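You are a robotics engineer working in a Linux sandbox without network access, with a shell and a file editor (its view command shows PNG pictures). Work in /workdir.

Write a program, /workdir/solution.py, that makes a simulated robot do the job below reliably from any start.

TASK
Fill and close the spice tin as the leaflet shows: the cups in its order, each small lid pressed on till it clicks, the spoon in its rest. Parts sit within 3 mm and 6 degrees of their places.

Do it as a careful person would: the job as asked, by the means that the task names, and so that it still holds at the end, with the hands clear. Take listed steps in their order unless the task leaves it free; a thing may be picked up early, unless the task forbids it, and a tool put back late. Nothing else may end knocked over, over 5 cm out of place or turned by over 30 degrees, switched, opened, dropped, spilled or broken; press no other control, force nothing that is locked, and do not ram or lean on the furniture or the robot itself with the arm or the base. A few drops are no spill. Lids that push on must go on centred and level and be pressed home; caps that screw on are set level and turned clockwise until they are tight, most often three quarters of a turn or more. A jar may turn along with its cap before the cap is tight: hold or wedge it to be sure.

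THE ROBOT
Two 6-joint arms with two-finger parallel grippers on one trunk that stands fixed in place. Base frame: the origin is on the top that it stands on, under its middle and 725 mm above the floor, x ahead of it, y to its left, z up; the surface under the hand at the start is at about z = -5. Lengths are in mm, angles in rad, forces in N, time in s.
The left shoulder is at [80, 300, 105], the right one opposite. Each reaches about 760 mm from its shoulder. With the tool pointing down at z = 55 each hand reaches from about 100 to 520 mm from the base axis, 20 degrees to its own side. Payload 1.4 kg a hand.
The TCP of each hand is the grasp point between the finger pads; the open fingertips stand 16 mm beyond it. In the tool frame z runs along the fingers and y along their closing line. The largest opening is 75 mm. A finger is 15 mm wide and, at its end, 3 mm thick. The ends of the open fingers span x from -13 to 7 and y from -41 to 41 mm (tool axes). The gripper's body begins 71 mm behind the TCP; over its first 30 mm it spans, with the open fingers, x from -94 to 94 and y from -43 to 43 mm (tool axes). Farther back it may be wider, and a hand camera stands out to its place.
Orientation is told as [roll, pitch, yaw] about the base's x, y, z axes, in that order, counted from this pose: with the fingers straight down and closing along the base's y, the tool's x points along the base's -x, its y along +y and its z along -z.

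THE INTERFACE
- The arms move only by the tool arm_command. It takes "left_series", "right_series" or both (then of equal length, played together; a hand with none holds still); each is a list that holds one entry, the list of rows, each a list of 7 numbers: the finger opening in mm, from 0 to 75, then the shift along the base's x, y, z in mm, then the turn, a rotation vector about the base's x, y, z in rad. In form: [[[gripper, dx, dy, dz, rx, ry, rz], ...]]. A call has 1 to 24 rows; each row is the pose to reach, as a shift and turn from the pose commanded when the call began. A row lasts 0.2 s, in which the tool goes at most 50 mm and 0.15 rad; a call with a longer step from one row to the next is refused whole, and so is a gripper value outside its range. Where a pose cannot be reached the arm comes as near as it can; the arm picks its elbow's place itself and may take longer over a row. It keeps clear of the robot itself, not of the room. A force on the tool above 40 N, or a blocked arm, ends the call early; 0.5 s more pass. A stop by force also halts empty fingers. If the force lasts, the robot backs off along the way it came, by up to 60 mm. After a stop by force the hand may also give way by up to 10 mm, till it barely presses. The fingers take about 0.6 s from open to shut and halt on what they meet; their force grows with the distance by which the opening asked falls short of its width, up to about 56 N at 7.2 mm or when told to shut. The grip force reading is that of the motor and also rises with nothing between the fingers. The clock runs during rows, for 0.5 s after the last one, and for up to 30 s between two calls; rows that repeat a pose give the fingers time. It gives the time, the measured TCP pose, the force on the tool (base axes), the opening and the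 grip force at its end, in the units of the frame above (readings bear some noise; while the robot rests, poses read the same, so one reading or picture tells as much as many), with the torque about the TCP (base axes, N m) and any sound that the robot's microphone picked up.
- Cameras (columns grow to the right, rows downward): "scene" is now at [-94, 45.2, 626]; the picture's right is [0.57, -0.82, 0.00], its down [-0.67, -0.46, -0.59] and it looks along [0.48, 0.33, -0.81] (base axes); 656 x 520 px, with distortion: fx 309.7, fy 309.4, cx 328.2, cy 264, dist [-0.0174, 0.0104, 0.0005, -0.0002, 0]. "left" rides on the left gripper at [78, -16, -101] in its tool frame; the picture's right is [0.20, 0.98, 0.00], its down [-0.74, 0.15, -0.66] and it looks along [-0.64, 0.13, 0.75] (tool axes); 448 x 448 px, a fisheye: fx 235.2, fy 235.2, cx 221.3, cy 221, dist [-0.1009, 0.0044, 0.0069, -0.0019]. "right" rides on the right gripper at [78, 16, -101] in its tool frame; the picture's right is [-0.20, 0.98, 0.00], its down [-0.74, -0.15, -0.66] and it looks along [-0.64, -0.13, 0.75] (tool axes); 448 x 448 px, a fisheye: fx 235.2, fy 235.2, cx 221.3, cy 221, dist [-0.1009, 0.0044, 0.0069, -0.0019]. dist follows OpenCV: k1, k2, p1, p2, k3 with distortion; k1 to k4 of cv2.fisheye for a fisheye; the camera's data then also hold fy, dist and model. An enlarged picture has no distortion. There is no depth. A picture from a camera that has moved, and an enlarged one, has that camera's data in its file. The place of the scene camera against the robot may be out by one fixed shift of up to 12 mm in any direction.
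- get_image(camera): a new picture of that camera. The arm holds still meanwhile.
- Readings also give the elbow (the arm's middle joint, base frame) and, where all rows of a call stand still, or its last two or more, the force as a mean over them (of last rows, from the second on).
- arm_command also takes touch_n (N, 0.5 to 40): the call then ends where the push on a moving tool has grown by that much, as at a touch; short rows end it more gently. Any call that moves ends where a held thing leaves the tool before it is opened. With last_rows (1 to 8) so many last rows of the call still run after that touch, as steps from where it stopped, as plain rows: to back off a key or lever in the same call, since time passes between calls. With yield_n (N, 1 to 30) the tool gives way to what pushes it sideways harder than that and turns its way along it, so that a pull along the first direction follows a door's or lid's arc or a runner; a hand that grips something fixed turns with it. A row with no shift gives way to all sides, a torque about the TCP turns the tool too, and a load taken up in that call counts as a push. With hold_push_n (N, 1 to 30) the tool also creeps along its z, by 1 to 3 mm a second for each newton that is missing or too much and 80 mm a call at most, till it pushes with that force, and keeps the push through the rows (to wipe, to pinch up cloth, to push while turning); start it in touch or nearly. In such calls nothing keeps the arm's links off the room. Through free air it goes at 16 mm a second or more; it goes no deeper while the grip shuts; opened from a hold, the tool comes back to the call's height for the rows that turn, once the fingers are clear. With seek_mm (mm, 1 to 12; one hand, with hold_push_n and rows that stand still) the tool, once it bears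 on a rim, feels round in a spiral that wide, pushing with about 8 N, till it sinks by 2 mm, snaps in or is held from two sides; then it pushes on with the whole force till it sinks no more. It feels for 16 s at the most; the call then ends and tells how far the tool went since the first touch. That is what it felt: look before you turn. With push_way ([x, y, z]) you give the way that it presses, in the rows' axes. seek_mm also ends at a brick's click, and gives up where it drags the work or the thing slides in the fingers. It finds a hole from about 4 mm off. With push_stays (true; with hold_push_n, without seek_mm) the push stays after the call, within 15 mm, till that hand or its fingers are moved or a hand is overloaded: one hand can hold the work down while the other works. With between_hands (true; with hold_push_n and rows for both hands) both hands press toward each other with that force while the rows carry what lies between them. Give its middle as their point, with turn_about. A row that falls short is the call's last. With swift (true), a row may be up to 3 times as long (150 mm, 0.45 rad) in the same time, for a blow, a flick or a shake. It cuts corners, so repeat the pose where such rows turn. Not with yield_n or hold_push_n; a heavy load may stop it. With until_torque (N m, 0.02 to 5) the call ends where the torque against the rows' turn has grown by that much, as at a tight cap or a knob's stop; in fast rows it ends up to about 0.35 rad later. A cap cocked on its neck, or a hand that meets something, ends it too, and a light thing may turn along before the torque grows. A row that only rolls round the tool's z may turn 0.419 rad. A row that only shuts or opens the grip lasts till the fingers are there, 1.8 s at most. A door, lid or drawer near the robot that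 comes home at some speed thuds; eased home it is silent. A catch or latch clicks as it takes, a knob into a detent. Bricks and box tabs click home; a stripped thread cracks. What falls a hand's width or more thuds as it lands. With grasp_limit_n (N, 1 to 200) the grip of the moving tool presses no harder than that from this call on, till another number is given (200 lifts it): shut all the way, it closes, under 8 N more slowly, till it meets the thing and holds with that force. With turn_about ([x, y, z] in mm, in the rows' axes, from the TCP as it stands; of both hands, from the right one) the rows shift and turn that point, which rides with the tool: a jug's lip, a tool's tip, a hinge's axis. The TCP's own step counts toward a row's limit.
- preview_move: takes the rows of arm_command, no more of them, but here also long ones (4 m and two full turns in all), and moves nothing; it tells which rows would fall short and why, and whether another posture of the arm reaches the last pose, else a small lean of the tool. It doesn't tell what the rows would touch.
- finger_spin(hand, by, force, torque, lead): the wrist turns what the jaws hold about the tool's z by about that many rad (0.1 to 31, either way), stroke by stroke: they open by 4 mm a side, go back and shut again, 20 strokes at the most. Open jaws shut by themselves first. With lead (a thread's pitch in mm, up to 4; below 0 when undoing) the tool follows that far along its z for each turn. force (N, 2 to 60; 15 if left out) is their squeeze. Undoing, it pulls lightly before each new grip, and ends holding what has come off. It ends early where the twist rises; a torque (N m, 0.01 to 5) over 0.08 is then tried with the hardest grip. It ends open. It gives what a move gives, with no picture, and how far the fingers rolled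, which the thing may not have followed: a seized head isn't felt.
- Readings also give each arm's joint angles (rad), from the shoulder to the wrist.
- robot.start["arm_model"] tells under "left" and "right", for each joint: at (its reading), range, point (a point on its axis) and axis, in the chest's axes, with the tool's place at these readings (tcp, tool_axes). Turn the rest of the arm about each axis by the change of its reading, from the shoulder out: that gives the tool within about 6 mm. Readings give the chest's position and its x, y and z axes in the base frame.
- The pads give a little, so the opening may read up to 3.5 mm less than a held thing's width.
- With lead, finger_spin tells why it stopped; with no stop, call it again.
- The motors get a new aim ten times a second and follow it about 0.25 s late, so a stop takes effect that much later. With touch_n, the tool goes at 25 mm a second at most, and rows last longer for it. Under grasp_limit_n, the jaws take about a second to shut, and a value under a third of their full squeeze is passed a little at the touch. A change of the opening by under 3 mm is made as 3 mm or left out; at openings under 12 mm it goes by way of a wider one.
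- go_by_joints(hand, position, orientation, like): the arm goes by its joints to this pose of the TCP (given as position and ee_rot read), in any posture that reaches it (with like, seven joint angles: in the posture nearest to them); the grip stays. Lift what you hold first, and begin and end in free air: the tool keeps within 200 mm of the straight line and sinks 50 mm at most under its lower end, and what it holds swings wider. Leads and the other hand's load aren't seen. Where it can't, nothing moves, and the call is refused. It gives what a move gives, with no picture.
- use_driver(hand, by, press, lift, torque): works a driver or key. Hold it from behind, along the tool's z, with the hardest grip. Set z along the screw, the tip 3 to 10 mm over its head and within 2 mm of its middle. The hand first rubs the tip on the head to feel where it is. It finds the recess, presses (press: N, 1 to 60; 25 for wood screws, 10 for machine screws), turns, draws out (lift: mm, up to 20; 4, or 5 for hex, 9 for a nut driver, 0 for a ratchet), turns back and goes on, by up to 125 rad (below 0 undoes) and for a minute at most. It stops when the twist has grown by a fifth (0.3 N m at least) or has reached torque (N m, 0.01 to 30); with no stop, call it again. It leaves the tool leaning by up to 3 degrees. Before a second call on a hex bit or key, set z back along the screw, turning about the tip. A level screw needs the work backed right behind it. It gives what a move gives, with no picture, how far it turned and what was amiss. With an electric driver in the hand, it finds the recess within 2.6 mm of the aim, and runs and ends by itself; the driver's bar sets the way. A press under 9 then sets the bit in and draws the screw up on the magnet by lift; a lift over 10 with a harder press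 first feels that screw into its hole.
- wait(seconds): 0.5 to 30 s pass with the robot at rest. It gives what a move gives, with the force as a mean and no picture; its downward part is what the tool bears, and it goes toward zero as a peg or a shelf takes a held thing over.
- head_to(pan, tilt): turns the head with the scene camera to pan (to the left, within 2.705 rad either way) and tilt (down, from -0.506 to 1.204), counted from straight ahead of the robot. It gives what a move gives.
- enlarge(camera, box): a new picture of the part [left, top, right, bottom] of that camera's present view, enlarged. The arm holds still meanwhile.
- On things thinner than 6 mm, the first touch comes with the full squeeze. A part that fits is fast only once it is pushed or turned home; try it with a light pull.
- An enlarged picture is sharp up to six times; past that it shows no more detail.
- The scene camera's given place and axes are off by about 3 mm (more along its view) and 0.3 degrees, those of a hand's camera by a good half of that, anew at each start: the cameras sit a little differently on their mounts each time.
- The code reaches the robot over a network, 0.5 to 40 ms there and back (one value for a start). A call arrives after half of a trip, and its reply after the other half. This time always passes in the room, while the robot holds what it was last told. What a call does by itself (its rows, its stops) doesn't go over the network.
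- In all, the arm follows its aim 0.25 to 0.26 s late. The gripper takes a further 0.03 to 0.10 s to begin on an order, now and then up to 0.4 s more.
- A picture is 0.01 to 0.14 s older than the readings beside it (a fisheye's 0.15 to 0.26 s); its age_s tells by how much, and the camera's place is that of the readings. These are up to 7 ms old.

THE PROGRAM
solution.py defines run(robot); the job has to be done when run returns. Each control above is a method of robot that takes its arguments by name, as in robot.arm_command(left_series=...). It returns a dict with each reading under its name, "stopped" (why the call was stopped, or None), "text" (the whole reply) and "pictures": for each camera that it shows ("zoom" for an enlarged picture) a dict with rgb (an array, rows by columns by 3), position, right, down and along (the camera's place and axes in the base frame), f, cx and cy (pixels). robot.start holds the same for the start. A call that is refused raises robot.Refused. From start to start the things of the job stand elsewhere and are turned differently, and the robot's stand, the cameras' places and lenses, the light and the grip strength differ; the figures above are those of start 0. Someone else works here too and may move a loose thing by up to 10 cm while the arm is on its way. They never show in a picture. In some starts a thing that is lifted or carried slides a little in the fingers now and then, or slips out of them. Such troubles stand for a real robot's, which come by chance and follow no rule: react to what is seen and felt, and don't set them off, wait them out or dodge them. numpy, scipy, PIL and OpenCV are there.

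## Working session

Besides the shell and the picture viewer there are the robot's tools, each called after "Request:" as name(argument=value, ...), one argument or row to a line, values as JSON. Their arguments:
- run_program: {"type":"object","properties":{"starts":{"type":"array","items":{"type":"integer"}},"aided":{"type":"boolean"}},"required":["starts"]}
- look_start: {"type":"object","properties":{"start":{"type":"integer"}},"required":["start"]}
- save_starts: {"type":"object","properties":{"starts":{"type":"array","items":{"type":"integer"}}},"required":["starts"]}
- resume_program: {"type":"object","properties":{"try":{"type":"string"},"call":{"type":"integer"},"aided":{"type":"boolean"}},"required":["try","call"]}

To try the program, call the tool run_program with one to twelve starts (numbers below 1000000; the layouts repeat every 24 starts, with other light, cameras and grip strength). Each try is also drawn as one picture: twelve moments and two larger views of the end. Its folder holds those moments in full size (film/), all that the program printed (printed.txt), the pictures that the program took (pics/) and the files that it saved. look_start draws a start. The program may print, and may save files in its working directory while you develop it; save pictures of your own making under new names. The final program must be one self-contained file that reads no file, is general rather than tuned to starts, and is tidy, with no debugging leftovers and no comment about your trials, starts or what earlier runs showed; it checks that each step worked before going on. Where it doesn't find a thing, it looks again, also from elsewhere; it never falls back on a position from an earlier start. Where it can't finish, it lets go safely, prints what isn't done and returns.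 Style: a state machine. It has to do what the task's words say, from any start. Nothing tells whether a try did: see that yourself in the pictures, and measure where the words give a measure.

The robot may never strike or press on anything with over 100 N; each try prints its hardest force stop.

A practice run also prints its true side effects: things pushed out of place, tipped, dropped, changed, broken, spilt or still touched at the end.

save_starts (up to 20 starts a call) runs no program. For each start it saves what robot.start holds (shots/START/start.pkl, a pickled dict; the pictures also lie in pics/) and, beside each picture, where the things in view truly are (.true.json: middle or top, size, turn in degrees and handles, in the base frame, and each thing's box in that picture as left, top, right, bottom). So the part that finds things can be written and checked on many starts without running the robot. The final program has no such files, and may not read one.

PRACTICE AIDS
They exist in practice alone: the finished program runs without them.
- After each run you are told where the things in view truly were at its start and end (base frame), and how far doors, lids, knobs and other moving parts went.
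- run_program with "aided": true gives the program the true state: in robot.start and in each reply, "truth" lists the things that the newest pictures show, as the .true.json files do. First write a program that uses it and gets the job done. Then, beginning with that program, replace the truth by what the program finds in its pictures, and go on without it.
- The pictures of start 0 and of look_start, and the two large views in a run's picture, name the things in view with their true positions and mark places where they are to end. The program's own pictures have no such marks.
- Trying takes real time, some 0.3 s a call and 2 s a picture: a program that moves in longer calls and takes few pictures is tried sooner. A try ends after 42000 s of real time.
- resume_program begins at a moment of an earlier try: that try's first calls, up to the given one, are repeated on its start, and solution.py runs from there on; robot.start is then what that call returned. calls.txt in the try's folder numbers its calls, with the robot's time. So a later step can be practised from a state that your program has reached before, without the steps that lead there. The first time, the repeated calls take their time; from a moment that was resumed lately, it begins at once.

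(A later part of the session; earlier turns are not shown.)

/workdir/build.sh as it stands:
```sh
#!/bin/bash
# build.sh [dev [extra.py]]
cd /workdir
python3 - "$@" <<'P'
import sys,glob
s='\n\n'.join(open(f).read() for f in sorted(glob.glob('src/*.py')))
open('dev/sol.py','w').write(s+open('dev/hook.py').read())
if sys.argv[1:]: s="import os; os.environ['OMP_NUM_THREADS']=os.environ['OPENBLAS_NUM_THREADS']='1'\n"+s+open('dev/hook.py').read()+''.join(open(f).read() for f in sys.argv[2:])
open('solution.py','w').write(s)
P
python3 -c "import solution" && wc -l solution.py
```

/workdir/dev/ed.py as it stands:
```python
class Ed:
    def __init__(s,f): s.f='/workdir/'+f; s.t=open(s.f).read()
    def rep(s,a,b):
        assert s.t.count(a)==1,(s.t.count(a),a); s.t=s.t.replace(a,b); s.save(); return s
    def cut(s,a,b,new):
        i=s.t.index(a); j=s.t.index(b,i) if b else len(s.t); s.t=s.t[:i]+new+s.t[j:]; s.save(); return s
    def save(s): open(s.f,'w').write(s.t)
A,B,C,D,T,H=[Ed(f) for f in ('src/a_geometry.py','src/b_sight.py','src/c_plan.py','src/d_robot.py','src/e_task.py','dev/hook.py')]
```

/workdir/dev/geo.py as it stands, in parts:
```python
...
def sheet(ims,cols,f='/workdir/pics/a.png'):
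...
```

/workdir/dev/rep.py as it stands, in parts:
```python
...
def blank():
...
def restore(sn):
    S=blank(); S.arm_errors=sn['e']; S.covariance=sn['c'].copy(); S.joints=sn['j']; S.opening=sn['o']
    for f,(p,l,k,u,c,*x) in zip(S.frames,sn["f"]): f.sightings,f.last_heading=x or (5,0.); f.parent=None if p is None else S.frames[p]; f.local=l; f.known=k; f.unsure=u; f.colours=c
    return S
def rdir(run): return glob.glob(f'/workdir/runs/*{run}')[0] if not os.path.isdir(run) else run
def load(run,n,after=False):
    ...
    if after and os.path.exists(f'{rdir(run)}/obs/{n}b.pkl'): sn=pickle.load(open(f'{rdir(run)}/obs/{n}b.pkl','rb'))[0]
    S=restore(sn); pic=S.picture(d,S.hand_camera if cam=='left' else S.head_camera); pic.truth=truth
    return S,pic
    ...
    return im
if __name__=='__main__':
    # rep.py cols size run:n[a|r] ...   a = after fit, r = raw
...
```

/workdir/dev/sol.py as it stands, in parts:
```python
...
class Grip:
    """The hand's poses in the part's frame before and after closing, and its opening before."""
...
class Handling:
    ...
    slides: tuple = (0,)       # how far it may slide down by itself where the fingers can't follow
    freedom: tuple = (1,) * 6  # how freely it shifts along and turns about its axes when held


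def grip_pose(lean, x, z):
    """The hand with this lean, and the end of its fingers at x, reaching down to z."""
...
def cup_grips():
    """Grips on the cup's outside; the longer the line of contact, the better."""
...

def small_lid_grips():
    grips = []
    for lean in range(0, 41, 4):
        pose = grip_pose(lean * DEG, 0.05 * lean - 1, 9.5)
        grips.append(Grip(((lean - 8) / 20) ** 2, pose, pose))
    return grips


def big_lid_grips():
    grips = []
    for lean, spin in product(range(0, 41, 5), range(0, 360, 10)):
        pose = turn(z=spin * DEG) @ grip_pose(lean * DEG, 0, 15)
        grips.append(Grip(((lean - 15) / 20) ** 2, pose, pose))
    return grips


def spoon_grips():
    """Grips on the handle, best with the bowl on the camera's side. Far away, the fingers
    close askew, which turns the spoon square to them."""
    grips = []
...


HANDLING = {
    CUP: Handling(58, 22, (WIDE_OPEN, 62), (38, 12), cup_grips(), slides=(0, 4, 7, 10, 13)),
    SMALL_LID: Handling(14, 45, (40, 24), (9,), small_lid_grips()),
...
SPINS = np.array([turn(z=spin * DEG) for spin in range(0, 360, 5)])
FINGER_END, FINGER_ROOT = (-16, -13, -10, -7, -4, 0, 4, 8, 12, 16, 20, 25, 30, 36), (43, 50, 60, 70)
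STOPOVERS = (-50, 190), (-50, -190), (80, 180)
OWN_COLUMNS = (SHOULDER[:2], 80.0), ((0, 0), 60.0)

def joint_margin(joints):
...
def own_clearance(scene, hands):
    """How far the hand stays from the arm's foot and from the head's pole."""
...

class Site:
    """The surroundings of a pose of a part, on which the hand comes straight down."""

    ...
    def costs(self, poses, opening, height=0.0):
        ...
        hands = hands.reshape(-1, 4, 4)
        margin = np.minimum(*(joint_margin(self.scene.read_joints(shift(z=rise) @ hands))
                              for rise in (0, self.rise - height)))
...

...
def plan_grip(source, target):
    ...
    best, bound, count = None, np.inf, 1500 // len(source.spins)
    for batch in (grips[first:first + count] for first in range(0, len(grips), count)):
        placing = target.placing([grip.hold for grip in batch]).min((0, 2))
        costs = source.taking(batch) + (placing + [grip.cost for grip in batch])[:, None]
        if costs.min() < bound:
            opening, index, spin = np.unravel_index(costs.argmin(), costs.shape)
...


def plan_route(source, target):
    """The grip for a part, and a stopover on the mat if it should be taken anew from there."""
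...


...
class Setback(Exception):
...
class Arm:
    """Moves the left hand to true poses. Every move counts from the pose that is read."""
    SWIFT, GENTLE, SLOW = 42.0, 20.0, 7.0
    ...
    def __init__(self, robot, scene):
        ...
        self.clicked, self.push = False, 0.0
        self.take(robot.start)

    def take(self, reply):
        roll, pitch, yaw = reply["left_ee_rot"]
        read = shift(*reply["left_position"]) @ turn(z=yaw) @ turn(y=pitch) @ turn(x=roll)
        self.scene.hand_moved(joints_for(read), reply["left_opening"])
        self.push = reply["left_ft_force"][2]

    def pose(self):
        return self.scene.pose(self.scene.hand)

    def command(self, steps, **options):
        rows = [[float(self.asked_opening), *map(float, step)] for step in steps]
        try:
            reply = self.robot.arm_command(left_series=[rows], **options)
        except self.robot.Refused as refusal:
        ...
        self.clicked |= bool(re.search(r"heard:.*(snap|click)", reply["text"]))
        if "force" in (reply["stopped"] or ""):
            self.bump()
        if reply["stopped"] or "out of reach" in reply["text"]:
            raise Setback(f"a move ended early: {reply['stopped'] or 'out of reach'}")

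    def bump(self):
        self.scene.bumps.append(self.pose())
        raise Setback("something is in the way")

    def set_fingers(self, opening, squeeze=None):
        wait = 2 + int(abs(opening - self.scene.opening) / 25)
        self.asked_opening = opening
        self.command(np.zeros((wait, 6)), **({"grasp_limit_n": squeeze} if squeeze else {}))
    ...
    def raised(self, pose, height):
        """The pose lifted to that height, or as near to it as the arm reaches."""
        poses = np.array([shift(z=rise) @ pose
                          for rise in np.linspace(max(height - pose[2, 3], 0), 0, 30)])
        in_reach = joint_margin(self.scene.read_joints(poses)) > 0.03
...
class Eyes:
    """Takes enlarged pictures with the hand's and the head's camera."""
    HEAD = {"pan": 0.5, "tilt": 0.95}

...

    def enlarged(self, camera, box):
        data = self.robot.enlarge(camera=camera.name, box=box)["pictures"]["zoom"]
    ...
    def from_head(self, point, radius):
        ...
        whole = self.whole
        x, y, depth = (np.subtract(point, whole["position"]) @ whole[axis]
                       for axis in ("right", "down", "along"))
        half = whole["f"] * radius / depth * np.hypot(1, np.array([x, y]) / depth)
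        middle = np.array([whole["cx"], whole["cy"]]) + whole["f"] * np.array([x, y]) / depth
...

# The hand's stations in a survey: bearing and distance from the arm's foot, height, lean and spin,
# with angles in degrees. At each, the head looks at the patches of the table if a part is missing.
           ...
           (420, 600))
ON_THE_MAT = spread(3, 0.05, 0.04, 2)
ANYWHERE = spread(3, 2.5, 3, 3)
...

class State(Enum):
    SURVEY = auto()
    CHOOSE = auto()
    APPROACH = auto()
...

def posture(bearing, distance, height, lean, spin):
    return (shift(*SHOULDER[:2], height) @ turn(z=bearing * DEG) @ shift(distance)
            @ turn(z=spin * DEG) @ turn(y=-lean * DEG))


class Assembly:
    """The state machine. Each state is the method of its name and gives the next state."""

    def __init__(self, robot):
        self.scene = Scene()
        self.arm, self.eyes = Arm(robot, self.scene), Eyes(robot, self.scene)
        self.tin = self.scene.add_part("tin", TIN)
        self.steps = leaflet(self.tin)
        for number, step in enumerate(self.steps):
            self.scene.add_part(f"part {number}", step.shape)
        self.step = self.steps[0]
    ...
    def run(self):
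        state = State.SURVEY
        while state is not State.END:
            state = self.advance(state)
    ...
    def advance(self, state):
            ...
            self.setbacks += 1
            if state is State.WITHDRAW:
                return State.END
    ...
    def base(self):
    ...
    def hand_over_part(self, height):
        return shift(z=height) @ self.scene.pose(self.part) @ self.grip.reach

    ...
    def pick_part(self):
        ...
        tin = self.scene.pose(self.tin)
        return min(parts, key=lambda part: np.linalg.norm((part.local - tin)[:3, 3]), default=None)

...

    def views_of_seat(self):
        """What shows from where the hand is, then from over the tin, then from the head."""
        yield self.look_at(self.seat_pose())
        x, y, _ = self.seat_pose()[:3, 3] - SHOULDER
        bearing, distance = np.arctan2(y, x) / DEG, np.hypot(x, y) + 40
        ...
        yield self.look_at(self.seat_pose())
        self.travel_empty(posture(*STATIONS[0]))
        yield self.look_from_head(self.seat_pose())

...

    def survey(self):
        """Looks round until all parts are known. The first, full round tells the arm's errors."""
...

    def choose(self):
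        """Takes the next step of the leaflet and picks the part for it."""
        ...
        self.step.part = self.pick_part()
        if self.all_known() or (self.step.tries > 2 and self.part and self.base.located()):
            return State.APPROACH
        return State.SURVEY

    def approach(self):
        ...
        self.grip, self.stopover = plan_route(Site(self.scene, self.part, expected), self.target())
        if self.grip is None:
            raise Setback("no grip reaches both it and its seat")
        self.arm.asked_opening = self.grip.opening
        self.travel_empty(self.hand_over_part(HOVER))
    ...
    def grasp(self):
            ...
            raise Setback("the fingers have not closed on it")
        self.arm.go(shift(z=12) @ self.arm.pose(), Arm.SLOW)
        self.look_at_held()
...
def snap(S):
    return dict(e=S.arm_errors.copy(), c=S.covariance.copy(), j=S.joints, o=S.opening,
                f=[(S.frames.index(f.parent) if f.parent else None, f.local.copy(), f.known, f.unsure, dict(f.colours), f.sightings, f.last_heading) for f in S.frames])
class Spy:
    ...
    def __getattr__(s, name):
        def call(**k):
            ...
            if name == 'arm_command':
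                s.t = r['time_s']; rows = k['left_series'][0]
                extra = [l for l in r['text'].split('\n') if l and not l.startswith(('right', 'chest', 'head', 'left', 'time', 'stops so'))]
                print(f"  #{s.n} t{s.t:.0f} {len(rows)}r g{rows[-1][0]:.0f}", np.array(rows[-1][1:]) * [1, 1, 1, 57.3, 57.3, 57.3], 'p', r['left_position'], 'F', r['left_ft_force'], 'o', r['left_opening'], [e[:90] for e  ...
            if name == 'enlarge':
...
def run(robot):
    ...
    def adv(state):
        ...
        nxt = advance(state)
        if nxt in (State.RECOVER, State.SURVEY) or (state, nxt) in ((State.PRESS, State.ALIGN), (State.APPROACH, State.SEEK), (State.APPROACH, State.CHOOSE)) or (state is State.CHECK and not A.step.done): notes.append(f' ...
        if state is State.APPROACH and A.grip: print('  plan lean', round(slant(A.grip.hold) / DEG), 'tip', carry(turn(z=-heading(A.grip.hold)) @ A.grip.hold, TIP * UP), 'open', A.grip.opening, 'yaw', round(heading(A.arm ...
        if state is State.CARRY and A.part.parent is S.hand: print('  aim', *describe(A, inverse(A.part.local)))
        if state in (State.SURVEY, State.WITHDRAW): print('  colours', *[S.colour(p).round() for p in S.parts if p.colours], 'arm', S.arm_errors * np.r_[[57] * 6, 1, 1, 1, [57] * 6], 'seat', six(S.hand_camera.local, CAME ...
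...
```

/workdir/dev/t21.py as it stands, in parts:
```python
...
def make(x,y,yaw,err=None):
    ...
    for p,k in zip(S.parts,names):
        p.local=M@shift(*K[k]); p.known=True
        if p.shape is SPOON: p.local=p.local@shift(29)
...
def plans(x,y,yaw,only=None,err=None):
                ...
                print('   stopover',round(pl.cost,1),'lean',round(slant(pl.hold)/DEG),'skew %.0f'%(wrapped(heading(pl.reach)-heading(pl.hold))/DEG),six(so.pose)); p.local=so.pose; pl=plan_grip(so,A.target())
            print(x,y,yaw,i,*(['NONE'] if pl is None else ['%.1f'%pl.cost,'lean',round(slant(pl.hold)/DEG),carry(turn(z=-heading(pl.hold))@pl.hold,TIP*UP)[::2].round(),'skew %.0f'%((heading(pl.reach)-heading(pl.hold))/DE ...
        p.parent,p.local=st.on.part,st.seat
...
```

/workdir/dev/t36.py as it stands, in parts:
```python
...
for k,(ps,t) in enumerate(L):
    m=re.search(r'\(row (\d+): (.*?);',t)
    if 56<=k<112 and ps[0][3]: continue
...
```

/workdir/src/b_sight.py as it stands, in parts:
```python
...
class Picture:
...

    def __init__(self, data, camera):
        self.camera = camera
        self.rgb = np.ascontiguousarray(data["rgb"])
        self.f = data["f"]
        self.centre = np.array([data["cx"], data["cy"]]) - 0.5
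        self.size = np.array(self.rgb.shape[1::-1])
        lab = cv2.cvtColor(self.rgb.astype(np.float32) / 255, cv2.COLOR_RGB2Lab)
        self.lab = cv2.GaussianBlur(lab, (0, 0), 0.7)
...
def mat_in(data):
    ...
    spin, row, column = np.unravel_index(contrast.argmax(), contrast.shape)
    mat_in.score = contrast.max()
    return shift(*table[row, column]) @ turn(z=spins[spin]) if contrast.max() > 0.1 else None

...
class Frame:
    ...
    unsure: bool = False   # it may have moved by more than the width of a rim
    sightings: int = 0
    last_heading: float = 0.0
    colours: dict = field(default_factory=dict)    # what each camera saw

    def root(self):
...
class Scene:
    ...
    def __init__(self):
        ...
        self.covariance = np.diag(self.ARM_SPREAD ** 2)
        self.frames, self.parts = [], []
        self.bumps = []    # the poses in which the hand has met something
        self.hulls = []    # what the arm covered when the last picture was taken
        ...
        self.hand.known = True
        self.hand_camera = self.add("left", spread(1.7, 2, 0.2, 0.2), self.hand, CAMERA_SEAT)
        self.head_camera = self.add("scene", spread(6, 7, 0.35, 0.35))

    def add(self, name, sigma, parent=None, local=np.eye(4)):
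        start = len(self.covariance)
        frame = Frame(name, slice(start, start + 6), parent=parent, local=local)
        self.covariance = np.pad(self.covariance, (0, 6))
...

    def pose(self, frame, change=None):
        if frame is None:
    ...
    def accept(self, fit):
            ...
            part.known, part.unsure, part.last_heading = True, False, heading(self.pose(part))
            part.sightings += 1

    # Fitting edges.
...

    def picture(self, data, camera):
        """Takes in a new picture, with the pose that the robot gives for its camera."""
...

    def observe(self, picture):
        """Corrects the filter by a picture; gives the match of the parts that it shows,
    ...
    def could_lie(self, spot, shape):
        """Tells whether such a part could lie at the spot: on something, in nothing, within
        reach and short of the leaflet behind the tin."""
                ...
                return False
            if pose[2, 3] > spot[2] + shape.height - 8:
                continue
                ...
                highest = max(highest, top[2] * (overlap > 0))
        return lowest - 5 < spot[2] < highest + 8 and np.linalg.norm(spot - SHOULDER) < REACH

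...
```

```bash
cd /workdir/dev; cat > e41.py <<'E'
from ed import *
B.rep('''    mat_in.score = contrast.max()
''','').rep('contrast.max() > 0.1','contrast.max() > 0.27')
B.rep('''    sightings: int = 0
''','''    sightings: int = 0
    sought: int = 0        # the surveys that have missed it since it was last seen
    refusals: int = 0      # how often no grip reached it
''')
B.rep('''        self.frames, self.parts = [], []
''','''        self.side, self.mat, self.given_seat = 1, np.eye(4), CAMERA_SEAT
        self.frames, self.parts = [], []
''')
B.rep('''self.add("left", spread(1.7, 2, 0.2, 0.2), self.hand, CAMERA_SEAT)''','''self.add("left", spread(1.7, 2, 0.2, 0.2), self.hand)''')
B.rep('''    def add(self, name, sigma, parent=None, local=np.eye(4)):''','''    def set_mat(self, mat):
        """Picks the side of the nearer arm. The mat's front is the edge next to that arm."""
        self.side = 1 if mat[1, 3] > 0 else -1
        self.hand_camera.name = "left" if self.side > 0 else "right"
        self.mat = mirrored(mat, self.side)
        if carry(inverse(self.mat), SHOULDER)[0] > 0:
            self.mat = self.mat @ turn(z=np.pi)
        for part in self.parts:
            part.last_heading = heading(self.mat)

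    def on_mat(self, back, left, up=0.0):
        return carry(self.mat, (back, self.side * left, up))

    def add(self, name, sigma, parent=None):''')
B.rep('parent=parent, local=local)','parent=parent)')
B.rep('''            part.sightings += 1
''','''            part.sightings, part.sought = part.sightings + 1, 0
''')
B.cut('''    def picture(self, data, camera):''','''    def observe(''','''    def given_pose(self, data):
        """The pose that the robot gives for the camera of a picture."""
        pose = shift(*data["position"])
        axes = np.c_[self.side * np.array(data["right"]), data["down"], data["along"]]
        left, _, right = np.linalg.svd(axes)
        pose[:3, :3] = left @ right
        pose[1] *= self.side
        return pose

    def seat_camera(self, data):
        """Takes the seat of the hand's camera from a picture made at the present readings."""
        self.given_seat = inverse(links(self.joints)[-1]) @ self.given_pose(data)
        self.hand_camera.local = self.given_seat

    def picture(self, data, camera):
        """Takes in a new picture, and what its camera's pose tells."""
        if camera is self.hand_camera:
            self.joints = joints_for(self.given_pose(data) @ inverse(self.given_seat))
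        elif not camera.known:
            camera.local, camera.known = self.given_pose(data), True
        self.hulls = arm_hulls(self.joints, self.pose(self.hand), self.opening)
        return Picture(data, camera, self.side)

''')
B.rep('''    def __init__(self, data, camera):
        self.camera = camera
        self.rgb = np.ascontiguousarray(data["rgb"])
        self.f = data["f"]
        self.centre = np.array([data["cx"], data["cy"]]) - 0.5
        self.size = np.array(self.rgb.shape[1::-1])
''','''    def __init__(self, data, camera, side):
        self.camera = camera
        self.rgb = np.ascontiguousarray(data["rgb"][:, ::side])
        self.f = data["f"]
        self.size = np.array(self.rgb.shape[1::-1])
        off_middle = (data["cx"], data["cy"]) - self.size / 2
        self.centre = (self.size - 1) / 2 + off_middle * (side, 1)
''')
B.cut('''        """Tells whether such a part could lie at the spot''','''            if pose[2, 3] > spot[2]''','''        """Tells whether such a part could lie at the spot: on something, in nothing, near the
        mat and short of the leaflet behind it."""
        on_mat = carry(inverse(self.mat), spot)[:2]
        if on_mat[0] > MAT_CORNER[0] + 20 or (np.abs(on_mat) - MAT_CORNER).max() > 200:
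            return False
        hollow = TIN_INSIDE if shape is TIN else -np.inf
        lowest = highest = 0.0
        for part in self.known_parts():
            pose = self.pose(part)
''')
B.rep(''' and np.linalg.norm(spot - SHOULDER) < REACH''','')

C.cut('def small_lid_grips','def spoon_grips','''def small_lid_grips():
    """Grips on the knob. The steep ones serve to fetch a lid from far or near, not to press it."""
    grips = []
    for lean in range(-36, 53, 4):
        pose = grip_pose(lean * DEG, 1 - 0.05 * abs(lean - 40), 9.5)
        steep = max(abs(lean - 6) - 14, 0)
        grips.append(Grip(((lean - 8) / 20) ** 2 + (steep / 3) ** 2, pose, pose))
    return grips


def big_lid_grips():
    grips = []
    for lean, spin in product(range(0, 51, 5), range(0, 360, 10)):
        pose = turn(z=spin * DEG) @ grip_pose(lean * DEG, 0, 15)
        grips.append(Grip(((lean - 15) / 20) ** 2 + (max(lean - 30, 0) / 4) ** 2, pose, pose))
    return grips


''')
C.rep('1 - 0.05 * abs(lean - 40), 9.5','max(1 - 0.05 * abs(lean - 40), -1), 9.5')
C.rep('''STOPOVERS = (-50, 190), (-50, -190), (80, 180)
''','')
C.rep('''self.scene.read_joints(shift(z=rise) @ hands))''','''self.scene.read_joints(lifted(hands, rise)))''')
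C.rep('''    for batch in (grips[first:first + count] for first in range(0, len(grips), count)):
''','''    for batch in (grips[first:first + count] for first in range(0, len(grips), count)):
        if batch[0].cost > bound:
            break
''')
C.cut('def plan_route',None,'''def stopovers(source):
    """Free spots on the mat, those first that are easy to reach and near to the site."""
    def is_free(spot):
        return all(np.linalg.norm(top[:2] - spot[:2, 3]) > outer + size + 25
                   for top, _, outer in Site(scene, part, spot).tubes)

    def bother(spot):
        return (abs(np.linalg.norm(spot[:2, 3] - SHOULDER[:2]) - 340)
                + np.linalg.norm((spot - source.pose)[:2, 3]) / 4)

    scene, part = source.scene, source.part
    size = max(abs(x) + outer for x, _, outer, _, _ in part.shape.tubes)
    spots = [scene.mat @ shift(*spot) for spot in product((-50, 0, 50), range(-350, 351, 50))]
    return sorted(filter(is_free, spots), key=bother)


def plan_route(source, target):
    """The grip for a part, and a stopover on the mat if it should be taken anew from there."""
    shape = source.part.shape
    best = plan_grip(source, target), None
    bound = best[0].cost - source.handling.detour if best[0] else np.inf
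    if bound > 0:
        for spot, spin in product(stopovers(source)[:2], SPINS[::4] if shape.period else SPINS[:1]):
            stopover = Site(source.scene, source.part, spot @ spin)
            first, second = plan_grip(source, stopover), plan_grip(stopover, target)
            if first and second and second.cost + first.cost / 4 < bound:
                best, bound = (first, stopover), second.cost + first.cost / 4
    return best
''')
C.rep('''    freedom: tuple = (1,) * 6  #''','''    detour: float = 6.0        # the cost of setting it down on the way and taking it anew
    freedom: tuple = (1,) * 6  #''')
C.rep('''cup_grips(), slides=(0, 4, 7, 10, 13)),''','''cup_grips(), slides=(0, 4, 7, 10, 13),
                  detour=60),''')

D.rep('Moves the left hand','Moves the hand')
D.rep('''        self.take(robot.start)
''','')
D.cut('    def take(self, reply):','    def pose(','''    def take(self, reply):
        name = self.scene.hand_camera.name
        roll, pitch, yaw = reply[f"{name}_ee_rot"]
        read = shift(*reply[f"{name}_position"]) @ turn(z=yaw) @ turn(y=pitch) @ turn(x=roll)
        self.scene.hand_moved(joints_for(mirrored(read, self.scene.side)), reply[f"{name}_opening"])
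        self.push = reply[f"{name}_ft_force"][2]

''')
D.rep('''        rows = [[float(self.asked_opening), *map(float, step)] for step in steps]
''','''        name, signs = self.scene.hand_camera.name, np.tile((1, self.scene.side), 3)
        rows = [[float(self.asked_opening), *map(float, signs * step)] for step in steps]
''')
D.rep('arm_command(left_series=[rows], **options)','arm_command(**{f"{name}_series": [rows]}, **options)')
D.rep('''        if "force" in (reply["stopped"] or ""):
            self.bump()
        if reply["stopped"] or "out of reach" in reply["text"]:
            raise Setback(f"a move ended early: {reply['stopped'] or 'out of reach'}")

    def bump(self):
        self.scene.bumps.append(self.pose())
        raise Setback("something is in the way")
''','''        if "force" in (reply["stopped"] or ""):
            self.bump()
        if reply["stopped"]:
            raise Setback(f"a move ended early: {reply['stopped']}")
        if "out of reach" in reply["text"]:
            self.bump("the arm does not get there")

    def bump(self, trouble="something is in the way"):
        """Notes the hand's pose as one to avoid, and gives up the step."""
        self.scene.bumps.append(self.pose())
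        raise Setback(trouble)
''')
D.rep('''        poses = np.array([shift(z=rise) @ pose
''','''        poses = np.array([lifted(pose, rise)
''')
D.cut('    HEAD = {','    def enlarged','''    PANS, TILT = (0.0, 1.1, -1.1, 2.2, -2.2), 0.9

    def __init__(self, robot, scene):
        self.robot, self.scene = robot, scene
        self.whole = robot.start["pictures"]["scene"]

    def mat_towards(self, pan, tilt):
        self.robot.head_to(pan=float(np.clip(pan, -2.7, 2.7)), tilt=float(min(tilt, 1.2)))
        self.whole = self.robot.get_image(camera="scene")["pictures"]["scene"]
        return mat_in(self.whole)

    def find_mat(self):
        """Looks round for the mat and gives its pose, or None. The head stays turned to it."""
        for pan in (None, *self.PANS):
            mat = mat_in(self.whole) if pan is None else self.mat_towards(pan, self.TILT)
            if mat is not None:
                x, y, z = mat[:3, 3] - self.whole["position"]
                mat = self.mat_towards(np.arctan2(y, x), np.arctan2(-z, np.hypot(x, y)))
            if mat is not None:
                return mat
        return None

''')
D.rep('''        x, y, depth = (np.subtract(point, whole["position"]) @ whole[axis]
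                       for axis in ("right", "down", "along"))
''','''        x, y, depth = in_camera(whole, point * (1, self.scene.side, 1))
''')

T.cut("# The hand's stations in a survey",'ON_THE_MAT','''# The hand's stations in a survey: from the mat's middle to the back, to the left and up, then lean
# and spin in degrees. At each, the head looks at the patches of the mat if a part is missing.
STATIONS = ((105, -115, 130, 10, 0), (-50, -230, 105, 20, -75), (-25, -325, 105, 5, 0),
            (-30, -185, 105, 25, 70), (-20, -10, 150, 0, 0), (-110, 130, 130, 0, 0),
            (-115, 225, 110, 5, 45), (-105, 320, 125, 15, -40))
PATCHES = ((-10, 0), (90, -270), (-90, -215), (-80, -385), (90, -430), (-110, 195), (-85, 390),
           (50, 280))
''')
T.rep('''class State(Enum):
''','''class State(Enum):
    ORIENT = auto()
''')
T.cut('def posture(','class Assembly','')
C.rep('''class Site:''','''def posture(bearing, distance, height, lean, spin):
    """A pose of the hand by its place from the arm's foot, with angles in degrees."""
    return (shift(*SHOULDER[:2], height) @ turn(z=bearing * DEG) @ shift(distance)
            @ turn(z=spin * DEG) @ turn(y=-lean * DEG))


def lookout(scene, spot, lean, spin):
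    """The pose of the hand nearest to the spot that the arm takes with ease."""
    hands = np.array([posture(bearing, distance, spot[2], max(lean, distance / 10 - 30), spin)
                      for bearing, distance in product(range(-180, 180, 4), range(230, 501, 15))])
    easy = (joint_margin(scene.read_joints(hands)) > 0.04) & (own_clearance(scene, hands) > 15)
    return min(hands[easy], key=lambda hand: np.linalg.norm(hand[:3, 3] - spot))


class Site:''')
T.rep('''ON_THE_MAT = ''','''OUT_OF_VIEW = posture(75, 300, 130, 8, 0)
ON_THE_MAT = ''')
T.rep('''        state = State.SURVEY
''','''        state = State.ORIENT
''')
T.rep('''            if state is State.WITHDRAW:''','''            if state in (State.ORIENT, State.WITHDRAW):''')
T.rep('''        return shift(z=height) @ self.scene.pose(self.part) @ self.grip.reach''','''        return lifted(self.scene.pose(self.part) @ self.grip.reach, height)''')
T.rep('''        return min(parts, key=lambda part: np.linalg.norm((part.local - tin)[:3, 3]), default=None)''','''        return min(parts, default=None,
                   key=lambda part: (part.refusals, np.linalg.norm((part.local - tin)[:3, 3])))''')
T.cut('''        x, y, _ = self.seat_pose()[:3, 3] - SHOULDER''','''        yield self.look_from_head''','''        spot = self.seat_pose()[:2, 3] + 40 * unit(self.seat_pose()[:2, 3] - SHOULDER[:2])
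        self.travel_empty(lookout(self.scene, (*spot, 130), 3, 0))
        yield self.look_at(self.seat_pose())
        self.travel_empty(OUT_OF_VIEW)
''')
T.cut('    def survey(self):','    def choose(','''    def orient(self):
        """Finds the mat and, by it, the arm for the job and the way round that the tin stands."""
        mat, start = self.eyes.find_mat(), self.arm.robot.start
        if mat is None:
            raise Setback("the mat with the parts is nowhere to be seen")
        self.scene.set_mat(mat)
        self.arm.take(start)
        self.scene.seat_camera(start["pictures"][self.scene.hand_camera.name])
        for step in self.steps:
            step.seat = mirrored(step.seat, self.scene.side)
        return State.SURVEY

    def survey(self):
        """Looks round until all parts are known. The first, full round tells the arm's errors."""
        for station in self.stations():
            self.travel_empty(self.arm.raised(station, self.skyline() - TIP))
            for patch in PATCHES:
                if station is OUT_OF_VIEW or not self.all_known():
                    self.search(self.eyes.from_head(self.scene.on_mat(*patch, 20), 175))
            self.search(self.eyes.from_hand())
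            if self.calibrated and self.all_known():
                break
        for part in self.scene.parts:
            part.sought += not part.known
        self.calibrated = True
        return State.CHOOSE

''')
T.rep('''    def views_of_seat(self):''','''    def stations(self):
        yield OUT_OF_VIEW
        for *spot, lean, spin in STATIONS:
            yield lookout(self.scene, self.scene.on_mat(*spot), lean, self.scene.side * spin)

    def views_of_seat(self):''')
T.rep('''        if self.all_known() or (self.step.tries > 2 and self.part and self.base.located()):
            return State.APPROACH
        return State.SURVEY
''','''        ready = self.part and self.base.located()
        if any(not part.known and part.sought < (2 if ready else 4) for part in self.scene.parts):
            return State.SURVEY
        return State.APPROACH if ready else State.WITHDRAW
''')
T.rep('''        if self.grip is None:
''','''        if self.grip is None:
            self.part.refusals += 1
''')
T.rep('self.arm.go(shift(z=12) @ self.arm.pose(), Arm.SLOW)','self.arm.go(lifted(self.arm.pose(), 12), Arm.SLOW)')
T.rep('''        self.travel_empty(posture(*STATIONS[0]))
        return State.END''','''        self.travel_empty(OUT_OF_VIEW)
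        return State.END''')

H.rep("o=S.opening,\n","o=S.opening, side=S.side, mat=S.mat, seat=S.given_seat, name=S.hand_camera.name,\n")
H.rep("rows = k['left_series'][0]","h = s.A.scene.hand_camera.name; rows = k[h + '_series'][0]")
H.rep("r['left_position'], 'F', r['left_ft_force'], 'o', r['left_opening']","r[h + '_position'], 'F', r[h + '_ft_force'], 'o', r[h + '_opening']")
H.rep("        if state is State.CARRY and","        if state is State.ORIENT: print('  mat', six(S.mat), S.side)\n        if state is State.APPROACH and A.stopover: print('  stopover', six(A.stopover.pose))\n        if state is State.CARRY and")
H.rep("nxt in (State.RECOVER, State.SURVEY) or","(nxt in (State.RECOVER, State.SURVEY) and state is not State.ORIENT) or")
R=Ed('dev/rep.py')
R.rep("S.opening=sn['o']\n","S.opening=sn['o']\n    if 'side' in sn: S.side,S.mat,S.given_seat,S.hand_camera.name=sn['side'],sn['mat'],sn['seat'],sn['name']\n").rep("cam=='left'","cam!='scene'")
P=Ed('dev/t21.py')
P.rep("    names=","    S.set_mat(M@shift(33)); M=mirrored(M,S.side)\n    for s in A.steps: s.seat=mirrored(s.seat,S.side)\n    names=").rep("M@shift(*K[k])","M@shift(K[k][0],S.side*K[k][1])").rep("shift(z=48)@p.local@pl.reach","lifted(p.local@pl.reach,48)")
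E
python3 e41.py; cd ..; ./build.sh dev; cd dev; (python3 -c "
from t21 import *
plans(435,-285,37)" > /tmp/a.txt &  python3 -c "
from t21 import *
plans(255,390,-2,only=range(7,16)); plans(375,360,-8,only=range(12,16)); plans(-216,551,184)" > /tmp/b.txt; wait); cat /tmp/a.txt /tmp/b.txt
```

```text
1865 solution.py
435 -285 37 0 1.3 lean 8 [ 1. 15.]  cost 0.0 yaw -2 slide 0 gap 29.2 own 172 margin 0.31 src 0.52 1s
435 -285 37 1 2.7 lean 0 [ 2. 19.]  cost 1.0 yaw 53 slide 0 gap 10.1 own 222 margin 0.20 src 0.39 6s
435 -285 37 2 4.6 lean 32 [ 1. 24.]  cost 1.8 yaw -52 slide 4 gap 3.7 own 199 margin 0.65 src 0.77 7s
435 -285 37 3 4.5 lean 32 [ 1. 24.]  cost 1.7 yaw 8 slide 4 gap 3.7 own 204 margin 0.82 src 0.62 8s
435 -285 37 4 4.7 lean 32 [ 1. 24.]  cost 1.9 yaw 68 slide 4 gap 3.7 own 264 margin 0.39 src 0.81 11s
435 -285 37 5 5.3 lean 0 [ 1. 22.]  cost 3.1 yaw -47 slide 7 gap 3.5 own 193 margin 0.16 src 0.33 13s
435 -285 37 6 8.0 lean 0 [-7. 22.]  cost 5.2 yaw -7 slide 10 gap 4.0 own 121 margin 0.21 src 0.32 11s
435 -285 37 7 0.1 lean 12 [-1. 10.]  cost 0.0 yaw -2 slide 0 gap 13.5 own 162 margin 0.43 src 0.33 0s
435 -285 37 8 0.0 lean 8 [-1. 10.]  cost 0.0 yaw -22 slide 0 gap 12.2 own 140 margin 0.38 src 0.35 0s
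435 -285 37 9 0.6 lean 20 [-1. 11.]  cost 0.0 yaw 3 slide 0 gap 12.9 own 187 margin 0.58 src 0.16 0s
435 -285 37 10 0.2 lean 16 [-1. 11.]  cost 0.0 yaw -2 slide 0 gap 11.3 own 215 margin 0.43 src 0.34 0s
   stopover 30.4 lean 36 skew 0 [341.  105.4   0.    0.    0.  -37. ]
435 -285 37 11 0.1 lean 12 [-1. 10.]  cost 0.1 yaw -32 slide 0 gap 13.3 own 213 margin 0.32 src 0.59 1s
   stopover 11.8 lean 28 skew 0 [341.  105.4   0.    0.    0.  -37. ]
435 -285 37 12 0.0 lean 8 [-1. 10.]  cost 0.0 yaw 8 slide 0 gap 12.2 own 148 margin 0.37 src 0.50 1s
   stopover 67.2 lean 44 skew 0 [341.  105.4   0.    0.    0.  -37. ]
435 -285 37 13 0.1 lean 8 [-1. 10.]  cost 0.1 yaw 28 slide 0 gap 11.0 own 140 margin 0.39 src 0.50 2s
   stopover 16.4 lean 45 skew 0 [380.9  75.3   0.    0.    0.  -77. ]
435 -285 37 14 0.0 lean 15 [-1. 16.]  cost 0.0 yaw 3 slide 0 gap 72.8 own 159 margin 0.48 src 0.58 3s
435 -285 37 15 5.1 lean 5 [-33.   2.] skew 0 cost 3.0 yaw 53 slide 0 gap 2.9 own 199 margin 0.23 src 0.41 0s
255 390 -2 7 0.1 lean 8 [-1. 10.]  cost 0.0 yaw 38 slide 0 gap 13.7 own 20 margin 0.41 src 0.43 0s
   stopover 9.5 lean 8 skew 0 [293.2 538.8   0.    0.    0.   -2. ]
255 390 -2 8 0.1 lean 8 [-1. 10.]  cost 0.1 yaw -2 slide 0 gap 13.5 own 61 margin 0.40 src 0.51 1s
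255 390 -2 9 0.1 lean 12 [-1. 10.]  cost 0.0 yaw 28 slide 0 gap 10.1 own 62 margin 0.50 src 0.58 0s
255 390 -2 10 0.2 lean 8 [-1. 10.]  cost 0.1 yaw 58 slide 0 gap 13.5 own 112 margin 0.39 src 0.45 0s
255 390 -2 11 0.1 lean 8 [-1. 10.]  cost 0.1 yaw 33 slide 0 gap 10.7 own 21 margin 0.38 src 0.55 0s
255 390 -2 12 0.1 lean 8 [-1. 10.]  cost 0.1 yaw 63 slide 0 gap 11.0 own 22 margin 0.30 src 0.55 0s
255 390 -2 13 0.1 lean 8 [-1. 10.]  cost 0.1 yaw 63 slide 0 gap 11.9 own 13 margin 0.37 src 0.52 0s
255 390 -2 14 0.1 lean 15 [-1. 16.]  cost 0.1 yaw -12 slide 0 gap 72.8 own 22 margin 0.43 src 0.59 0s
   stopover 4.1 lean 35 skew 10 [295.  588.7   0.    0.    0.  138. ]
255 390 -2 15 3.4 lean 5 [31.  2.] skew 0 cost 3.0 yaw 88 slide 0 gap 2.9 own 45 margin 0.21 src 0.37 10s
375 360 -8 12 0.1 lean 4 [-1. 10.]  cost 0.0 yaw -13 slide 0 gap 12.6 own 65 margin 0.36 src 0.46 0s
375 360 -8 13 0.0 lean 8 [-1. 10.]  cost 0.0 yaw 37 slide 0 gap 12.2 own 92 margin 0.42 src 0.47 0s
375 360 -8 14 0.0 lean 15 [-1. 16.]  cost 0.0 yaw -8 slide 0 gap 72.8 own 104 margin 0.51 src 0.40 0s
   stopover 4.9 lean 45 skew 10 [393.  609.9   0.    0.    0.  -28. ]
375 360 -8 15 3.7 lean 0 [31.  2.] skew 0 cost 2.9 yaw 82 slide 0 gap 3.0 own 149 margin 0.22 src 0.23 8s
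-216 551 184 0 1.4 lean 4 [-2. 14.]  cost 0.1 yaw 114 slide 0 gap 28.7 own 176 margin 0.21 src 0.33 1s
-216 551 184 1 3.1 lean 0 [ 2. 19.]  cost 1.1 yaw 94 slide 0 gap 10.1 own 169 margin 0.15 src 0.20 4s
-216 551 184 2 4.9 lean 32 [ 1. 24.]  cost 2.0 yaw -161 slide 4 gap 3.7 own 236 margin 0.16 src 0.48 6s
-216 551 184 3 5.6 lean 36 [ 2. 27.]  cost 1.7 yaw 134 slide 4 gap 5.0 own 190 margin 0.12 src 0.17 5s
-216 551 184 4 6.7 lean 36 [ 2. 27.]  cost 1.9 yaw 74 slide 4 gap 5.0 own 247 margin 0.12 src 0.10 7s
-216 551 184 5 20.1 lean 44 [-0. 27.]  cost 10.0 yaw 74 slide 13 gap 2.4 own 186 margin 0.09 src 0.05 9s
-216 551 184 6 8.1 lean 0 [-7. 22.]  cost 5.3 yaw 154 slide 10 gap 4.0 own 135 margin 0.20 src 0.22 10s
-216 551 184 7 0.2 lean 12 [-1. 10.]  cost 0.2 yaw 129 slide 0 gap 13.5 own 161 margin 0.18 src 0.26 0s
-216 551 184 8 1.2 lean 0 [-2. 10.]  cost 0.4 yaw 79 slide 0 gap 12.6 own 191 margin 0.16 src 0.17 0s
-216 551 184 9 8.7 lean 28 [-0. 12.]  cost 0.6 yaw -151 slide 0 gap 12.5 own 245 margin 0.14 src 0.36 0s
-216 551 184 10 0.8 lean 20 [-1. 11.]  cost 0.3 yaw 174 slide 0 gap 11.6 own 246 margin 0.17 src 0.16 0s
-216 551 184 11 47.1 lean 40 [ 1. 12.]  cost 0.0 yaw 144 slide 0 gap 11.5 own 183 margin 0.33 src 0.36 0s
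-216 551 184 12 30.5 lean 36 [ 0. 12.]  cost 0.1 yaw 104 slide 0 gap 12.4 own 129 margin 0.24 src 0.27 0s
   stopover 161.7 lean 52 skew 0 [-284.8  345.7    0.     0.     0.  -176. ]
-216 551 184 13 28.5 lean 20 [-2. 11.]  cost 6.1 yaw 74 slide 0 gap 4.8 own 181 margin 0.05 src 0.04 0s
   stopover 30.5 lean 50 skew 0 [-281.4  295.8    0.     0.     0.   144. ]
-216 551 184 14 4.2 lean 35 [-0. 18.]  cost 0.1 yaw 144 slide 0 gap 72.7 own 134 margin 0.20 src 0.09 1s
-216 551 184 15 5.0 lean 5 [-33.   2.] skew 0 cost 2.9 yaw 94 slide 0 gap 2.9 own 149 margin 0.23 src 0.38 0s
```

```bash
cd /workdir
cat src/*.py > solution.py; cat >> solution.py <<'E'

import pickle
def run(robot):
    A=Assembly(robot); A.orient(); pics=[]
    for pan in (0,1.1,-1.1,2.2,-2.2):
        m=A.eyes.mat_towards(pan,0.9); pics.append(A.eyes.whole)
    pickle.dump(pics,open('pans.pkl','wb'))
    A.travel_empty(posture(-50,260,130,5,0))
    now=links(A.scene.joints)[-1]; L=[]; R=np.random.default_rng(1)
    def pv(kind,ps):
        if min(joint_margin(joints_for(posture(*p))) for p in ps[:12])<0.02: return 0
        rows=[[40.,*map(float,difference(posture(*p),now))] for p in ps]
        try: t=robot.preview_move(left_series=[rows])['text']
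        except robot.Refused as e: t='REFUSED '+str(e)
        L.append((kind,ps,t)); return 1
    n=0
    while n<600:
        b,z,lean,spin=R.uniform(-60,55),R.choice([22,22,45,70,100,130]),R.uniform(-36,40),R.uniform(-115,115)
        if abs(b+spin+50)<170: n+=pv('foot',[(b,240,z,lean,spin)]+[(b,d,z,lean,spin) for d in np.linspace(205,65,23)])
    n=0
    while n<500:
        d,z,lean,spin=R.uniform(150,400) if n%2 else R.uniform(140,230),R.choice([22,60,100,110,130]),R.uniform(-5,40),R.uniform(-85,110)
        n+=pv('pole',[(-45,d,z,lean,spin)]+[(b,d,z,lean,spin) for b in np.linspace(-62,-135 if d<260 else -106,23)])
    pickle.dump(L,open('pv.pkl','wb'))
    raise RuntimeError('probe only')
E
```

```text
(no output)
```

Request:
run_program(
  starts=[22],
  aided=true,
)

```text
start 22: the program crashed; ended at 41 s after 1113 calls; force stops 0; side effects: none; picture: runs/030_start22/film.png
truly, at the start (base frame, mm): round spice tin middle [255.0, 390.0, 37.0], turned -92.0 degrees; salt cup middle [170.0, 714.0, 22.0], turned -92.0 degrees; turmeric cup middle [168.0, 630.0, 22.0], turned -92.0 degrees; chilli cup middle [172.0, 798.0, 22.0], turned -92.0 degrees; mustard cup middle [166.0, 546.0, 22.0], turned -92.0 degrees; fennel cup middle [256.0, 711.0, 22.0], turned -92.0 degrees; cumin cup middle [252.0, 543.0, 22.0], turned -92.0 degrees; rock salt cup middle [254.0, 627.0, 22.0], turned -92.0 degrees; big tin lid middle [353.0, 87.0, 22.0], turned -92.0 degrees; spice spoon middle [275.0, 795.0, 11.0], turned -2.0 degrees; small cup lid middle [154.0, 243.0, 16.0], turned -92.0 degrees; small cup lid middle [223.0, 241.0, 16.0], turned -92.0 degrees; small cup lid middle [151.0, 159.0, 16.0], turned -92.0 degrees; small cup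 lid middle [221.0, 157.0, 16.0], turned -92.0 degrees; small cup lid middle [149.0, 75.0, 16.0], turned -92.0 degrees; small cup lid middle [219.0, 73.0, 16.0], turned -92.0 degrees
truly, at the end (base frame, mm): round spice tin middle [255.0, 390.0, 37.0], turned -92.0 degrees; cumin cup middle [252.0, 543.0, 22.0], turned -92.0 degrees; rock salt cup middle [254.0, 627.0, 22.0], turned -92.0 degrees; big tin lid middle [353.0, 87.0, 22.0], turned -92.0 degrees; small cup lid middle [223.0, 241.0, 16.0], turned -92.0 degrees; small cup lid middle [221.0, 157.0, 16.0], turned -92.0 degrees; orange t-shirt middle [295.0, -207.0, 28.0], its own corners (two of the hem, then the upper outer ends) [[215.0, -209.0, -2.0], [288.0, -202.0, -2.0], [341.0, -306.0, -3.0], [242.0, -128.0, -3.0]], the middle of its top edge [378.0, -231.0, 1.0], 21% lying open; green work board middle [290.0, 389.0, 1.0], turned -92.0 degrees; spice tin leaflet middle [553.0, 382.0, 129.0], turned -92.0 degrees
Traceback (most recent call last):
  File "solution.py", line 1816, in run
    raise RuntimeError('probe only')
RuntimeError: probe only
```

```bash
cd /workdir; cp dev/v1_solution.py solution.py; cd dev; cat > t38.py <<'E'
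from rep import *
import collections,inspect
L=pickle.load(open('../runs/030_start22/pv.pkl','rb')); S=blank()
D={'foot':[],'pole':[]}; F={'foot':[],'pole':[]}; why=collections.Counter()
for kind,ps,t in L:
    m=re.search(r'\(row (\d+): (.*?);',t); why[kind,m and m.group(2)[:45]]+=1
    i=int(m.group(1))-1 if m else 24
    F[kind]+=ps[1:i]
    if m and 'body' in m.group(2) and i>1: D[kind].append((np.array(ps[i])+ps[i-1])/2)
if __name__=='__main__':
    print(why)
    for k in D:
        P=np.array(D[k]); own=own_clearance(S,np.array([posture(*p) for p in P])); print(k,np.percentile(own,[0,10,50,90,97,100]))
        for i in np.argsort(-own)[:14]: print('  ',P[i].round(),round(own[i]),joints_for(posture(*P[i])).round(2))
    src=inspect.getsource(mat_in).replace('    return shift(','    print(contrast.max(),table[row,column],spins[spin]/DEG)\n    return shift('); exec(src)
    pics=pickle.load(open('../runs/030_start22/pans.pkl','rb'))
    for p in pics: mat_in(p)
    geo.sheet([cv2.resize(p['rgb'],None,fx=.7,fy=.7) for p in pics],3)
E
python3 t38.py
```

```text
Counter({('foot', "the arm would meet the robot's body"): 548, ('pole', "the arm would meet the robot's body"): 322, ('pole', None): 178, ('foot', 'joint 4 at its end (1 is at the shoulder)'): 44, ('foot', None): 7, ('foot', 'joint 6 at its end (1 is at the shoulder)'): 1})
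foot [-77.2 -43.7 -15.5   4.9  14.6  31.8]
   [-48. 157.  22. -12. -94.] 32 [ 1.3 -0.3  2.5  1.   1.8 -1.2]
   [-35. 157.  22. -23. -99.] 31 [ 1.2 -0.2  2.5  1.   1.9 -1.1]
   [-51. 151.  22. -20. -84.] 30 [ 1.4 -0.1  2.5  1.   1.9 -0.9]
   [ -20.  164.   22.  -14. -113.] 26 [ 0.9 -0.4  2.6  0.9  1.8 -1.4]
   [ -45.  151.   22.    4. -100.] 24 [ 1.  -0.4  2.6  1.   1.5 -1.5]
   [-27. 183.  22.  37.  34.] 22 [ 0.8 -0.7  2.7  0.6  2.   0.8]
   [ -29.  157.   22.   -8. -111.] 22 [ 0.9 -0.4  2.6  1.   1.7 -1.5]
   [-51. 145.  22.  -6. -79.] 21 [ 1.3 -0.3  2.5  1.   1.7 -1. ]
   [-54. 145.  22.  -1. 101.] 19 [ 0.6 -0.5  2.6  1.   1.6  1.4]
   [-26. 145.  22. -23. -98.] 18 [ 1.1 -0.2  2.6  1.   1.9 -1. ]
   [-39. 138.  45. -27. -87.] 18 [ 1.4 -0.1  2.5  1.1  1.9 -0.8]
   [ -56.  195.   22.  -33. -105.] 17 [ 1.6  0.   2.5  0.9  2.1 -1.1]
   [-56. 138.  45. -32. -67.] 17 [ 1.5  0.1  2.3  1.2  1.9 -0.5]
   [-58. 145.  22.  21. -78.] 16 [ 0.9 -0.5  2.6  1.   1.2 -1.5]
pole [-58.6 -52.2 -36.6  -7.7  15.6  33.6]
   [-70. 165.  22.  24.  74.] 34 [ 1.4 -0.4  2.5  0.9  2.   1.4]
   [-67. 163.  22.  14. -59.] 28 [ 1.2 -0.4  2.5  0.9  1.4 -1. ]
   [-77. 149.  22.  -4.  65.] 28 [ 1.1 -0.3  2.5  1.   1.5  0.8]
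   [-67. 147.  60.  -2.  93.] 23 [ 0.8 -0.5  2.4  1.2  1.5  1.3]
   [-67. 170.  22.  29. -54.] 22 [ 0.9 -0.5  2.6  0.8  1.1 -1.1]
   [-80. 142.  60.  -0.  59.] 21 [ 1.2 -0.4  2.4  1.1  1.6  0.8]
   [-64. 146.  22.  -4.  84.] 20 [ 0.8 -0.3  2.5  1.   1.5  1.1]
   [-74. 163.  22.  12. -53.] 20 [ 1.3 -0.4  2.5  0.9  1.4 -0.9]
   [-80. 168.  22.  17. -76.] 18 [ 1.4 -0.4  2.5  0.9  1.3 -1.4]
   [-97. 177.  22.  31.  55.] 14 [ 1.9 -0.5  2.6  0.8  2.1  1.2]
   [-123.  210.  100.   28.  -82.] 6 [ 2.  -0.2  2.1  1.3  1.1 -1.6]
   [-81. 325.  22.  22.  -4.] 4 [ 1.4  0.1  2.1  0.5  1.5 -0.1]
   [-87. 220.  22.  22.  47.] 3 [ 1.6 -0.2  2.5  0.7  1.9  0.9]
   [-81. 275.  22.   3.   9.] 2 [1.4 0.2 2.  0.9 1.6 0.1]
0.51941365 [280 390   0] 0.0
0.54643583 [280 400   0] 0.0
0.3736618 [-620 -960    0] 170.0
0.40924957 [-290 1160    0] 0.0
0.54492074 [-590 -290    0] 88.0
```

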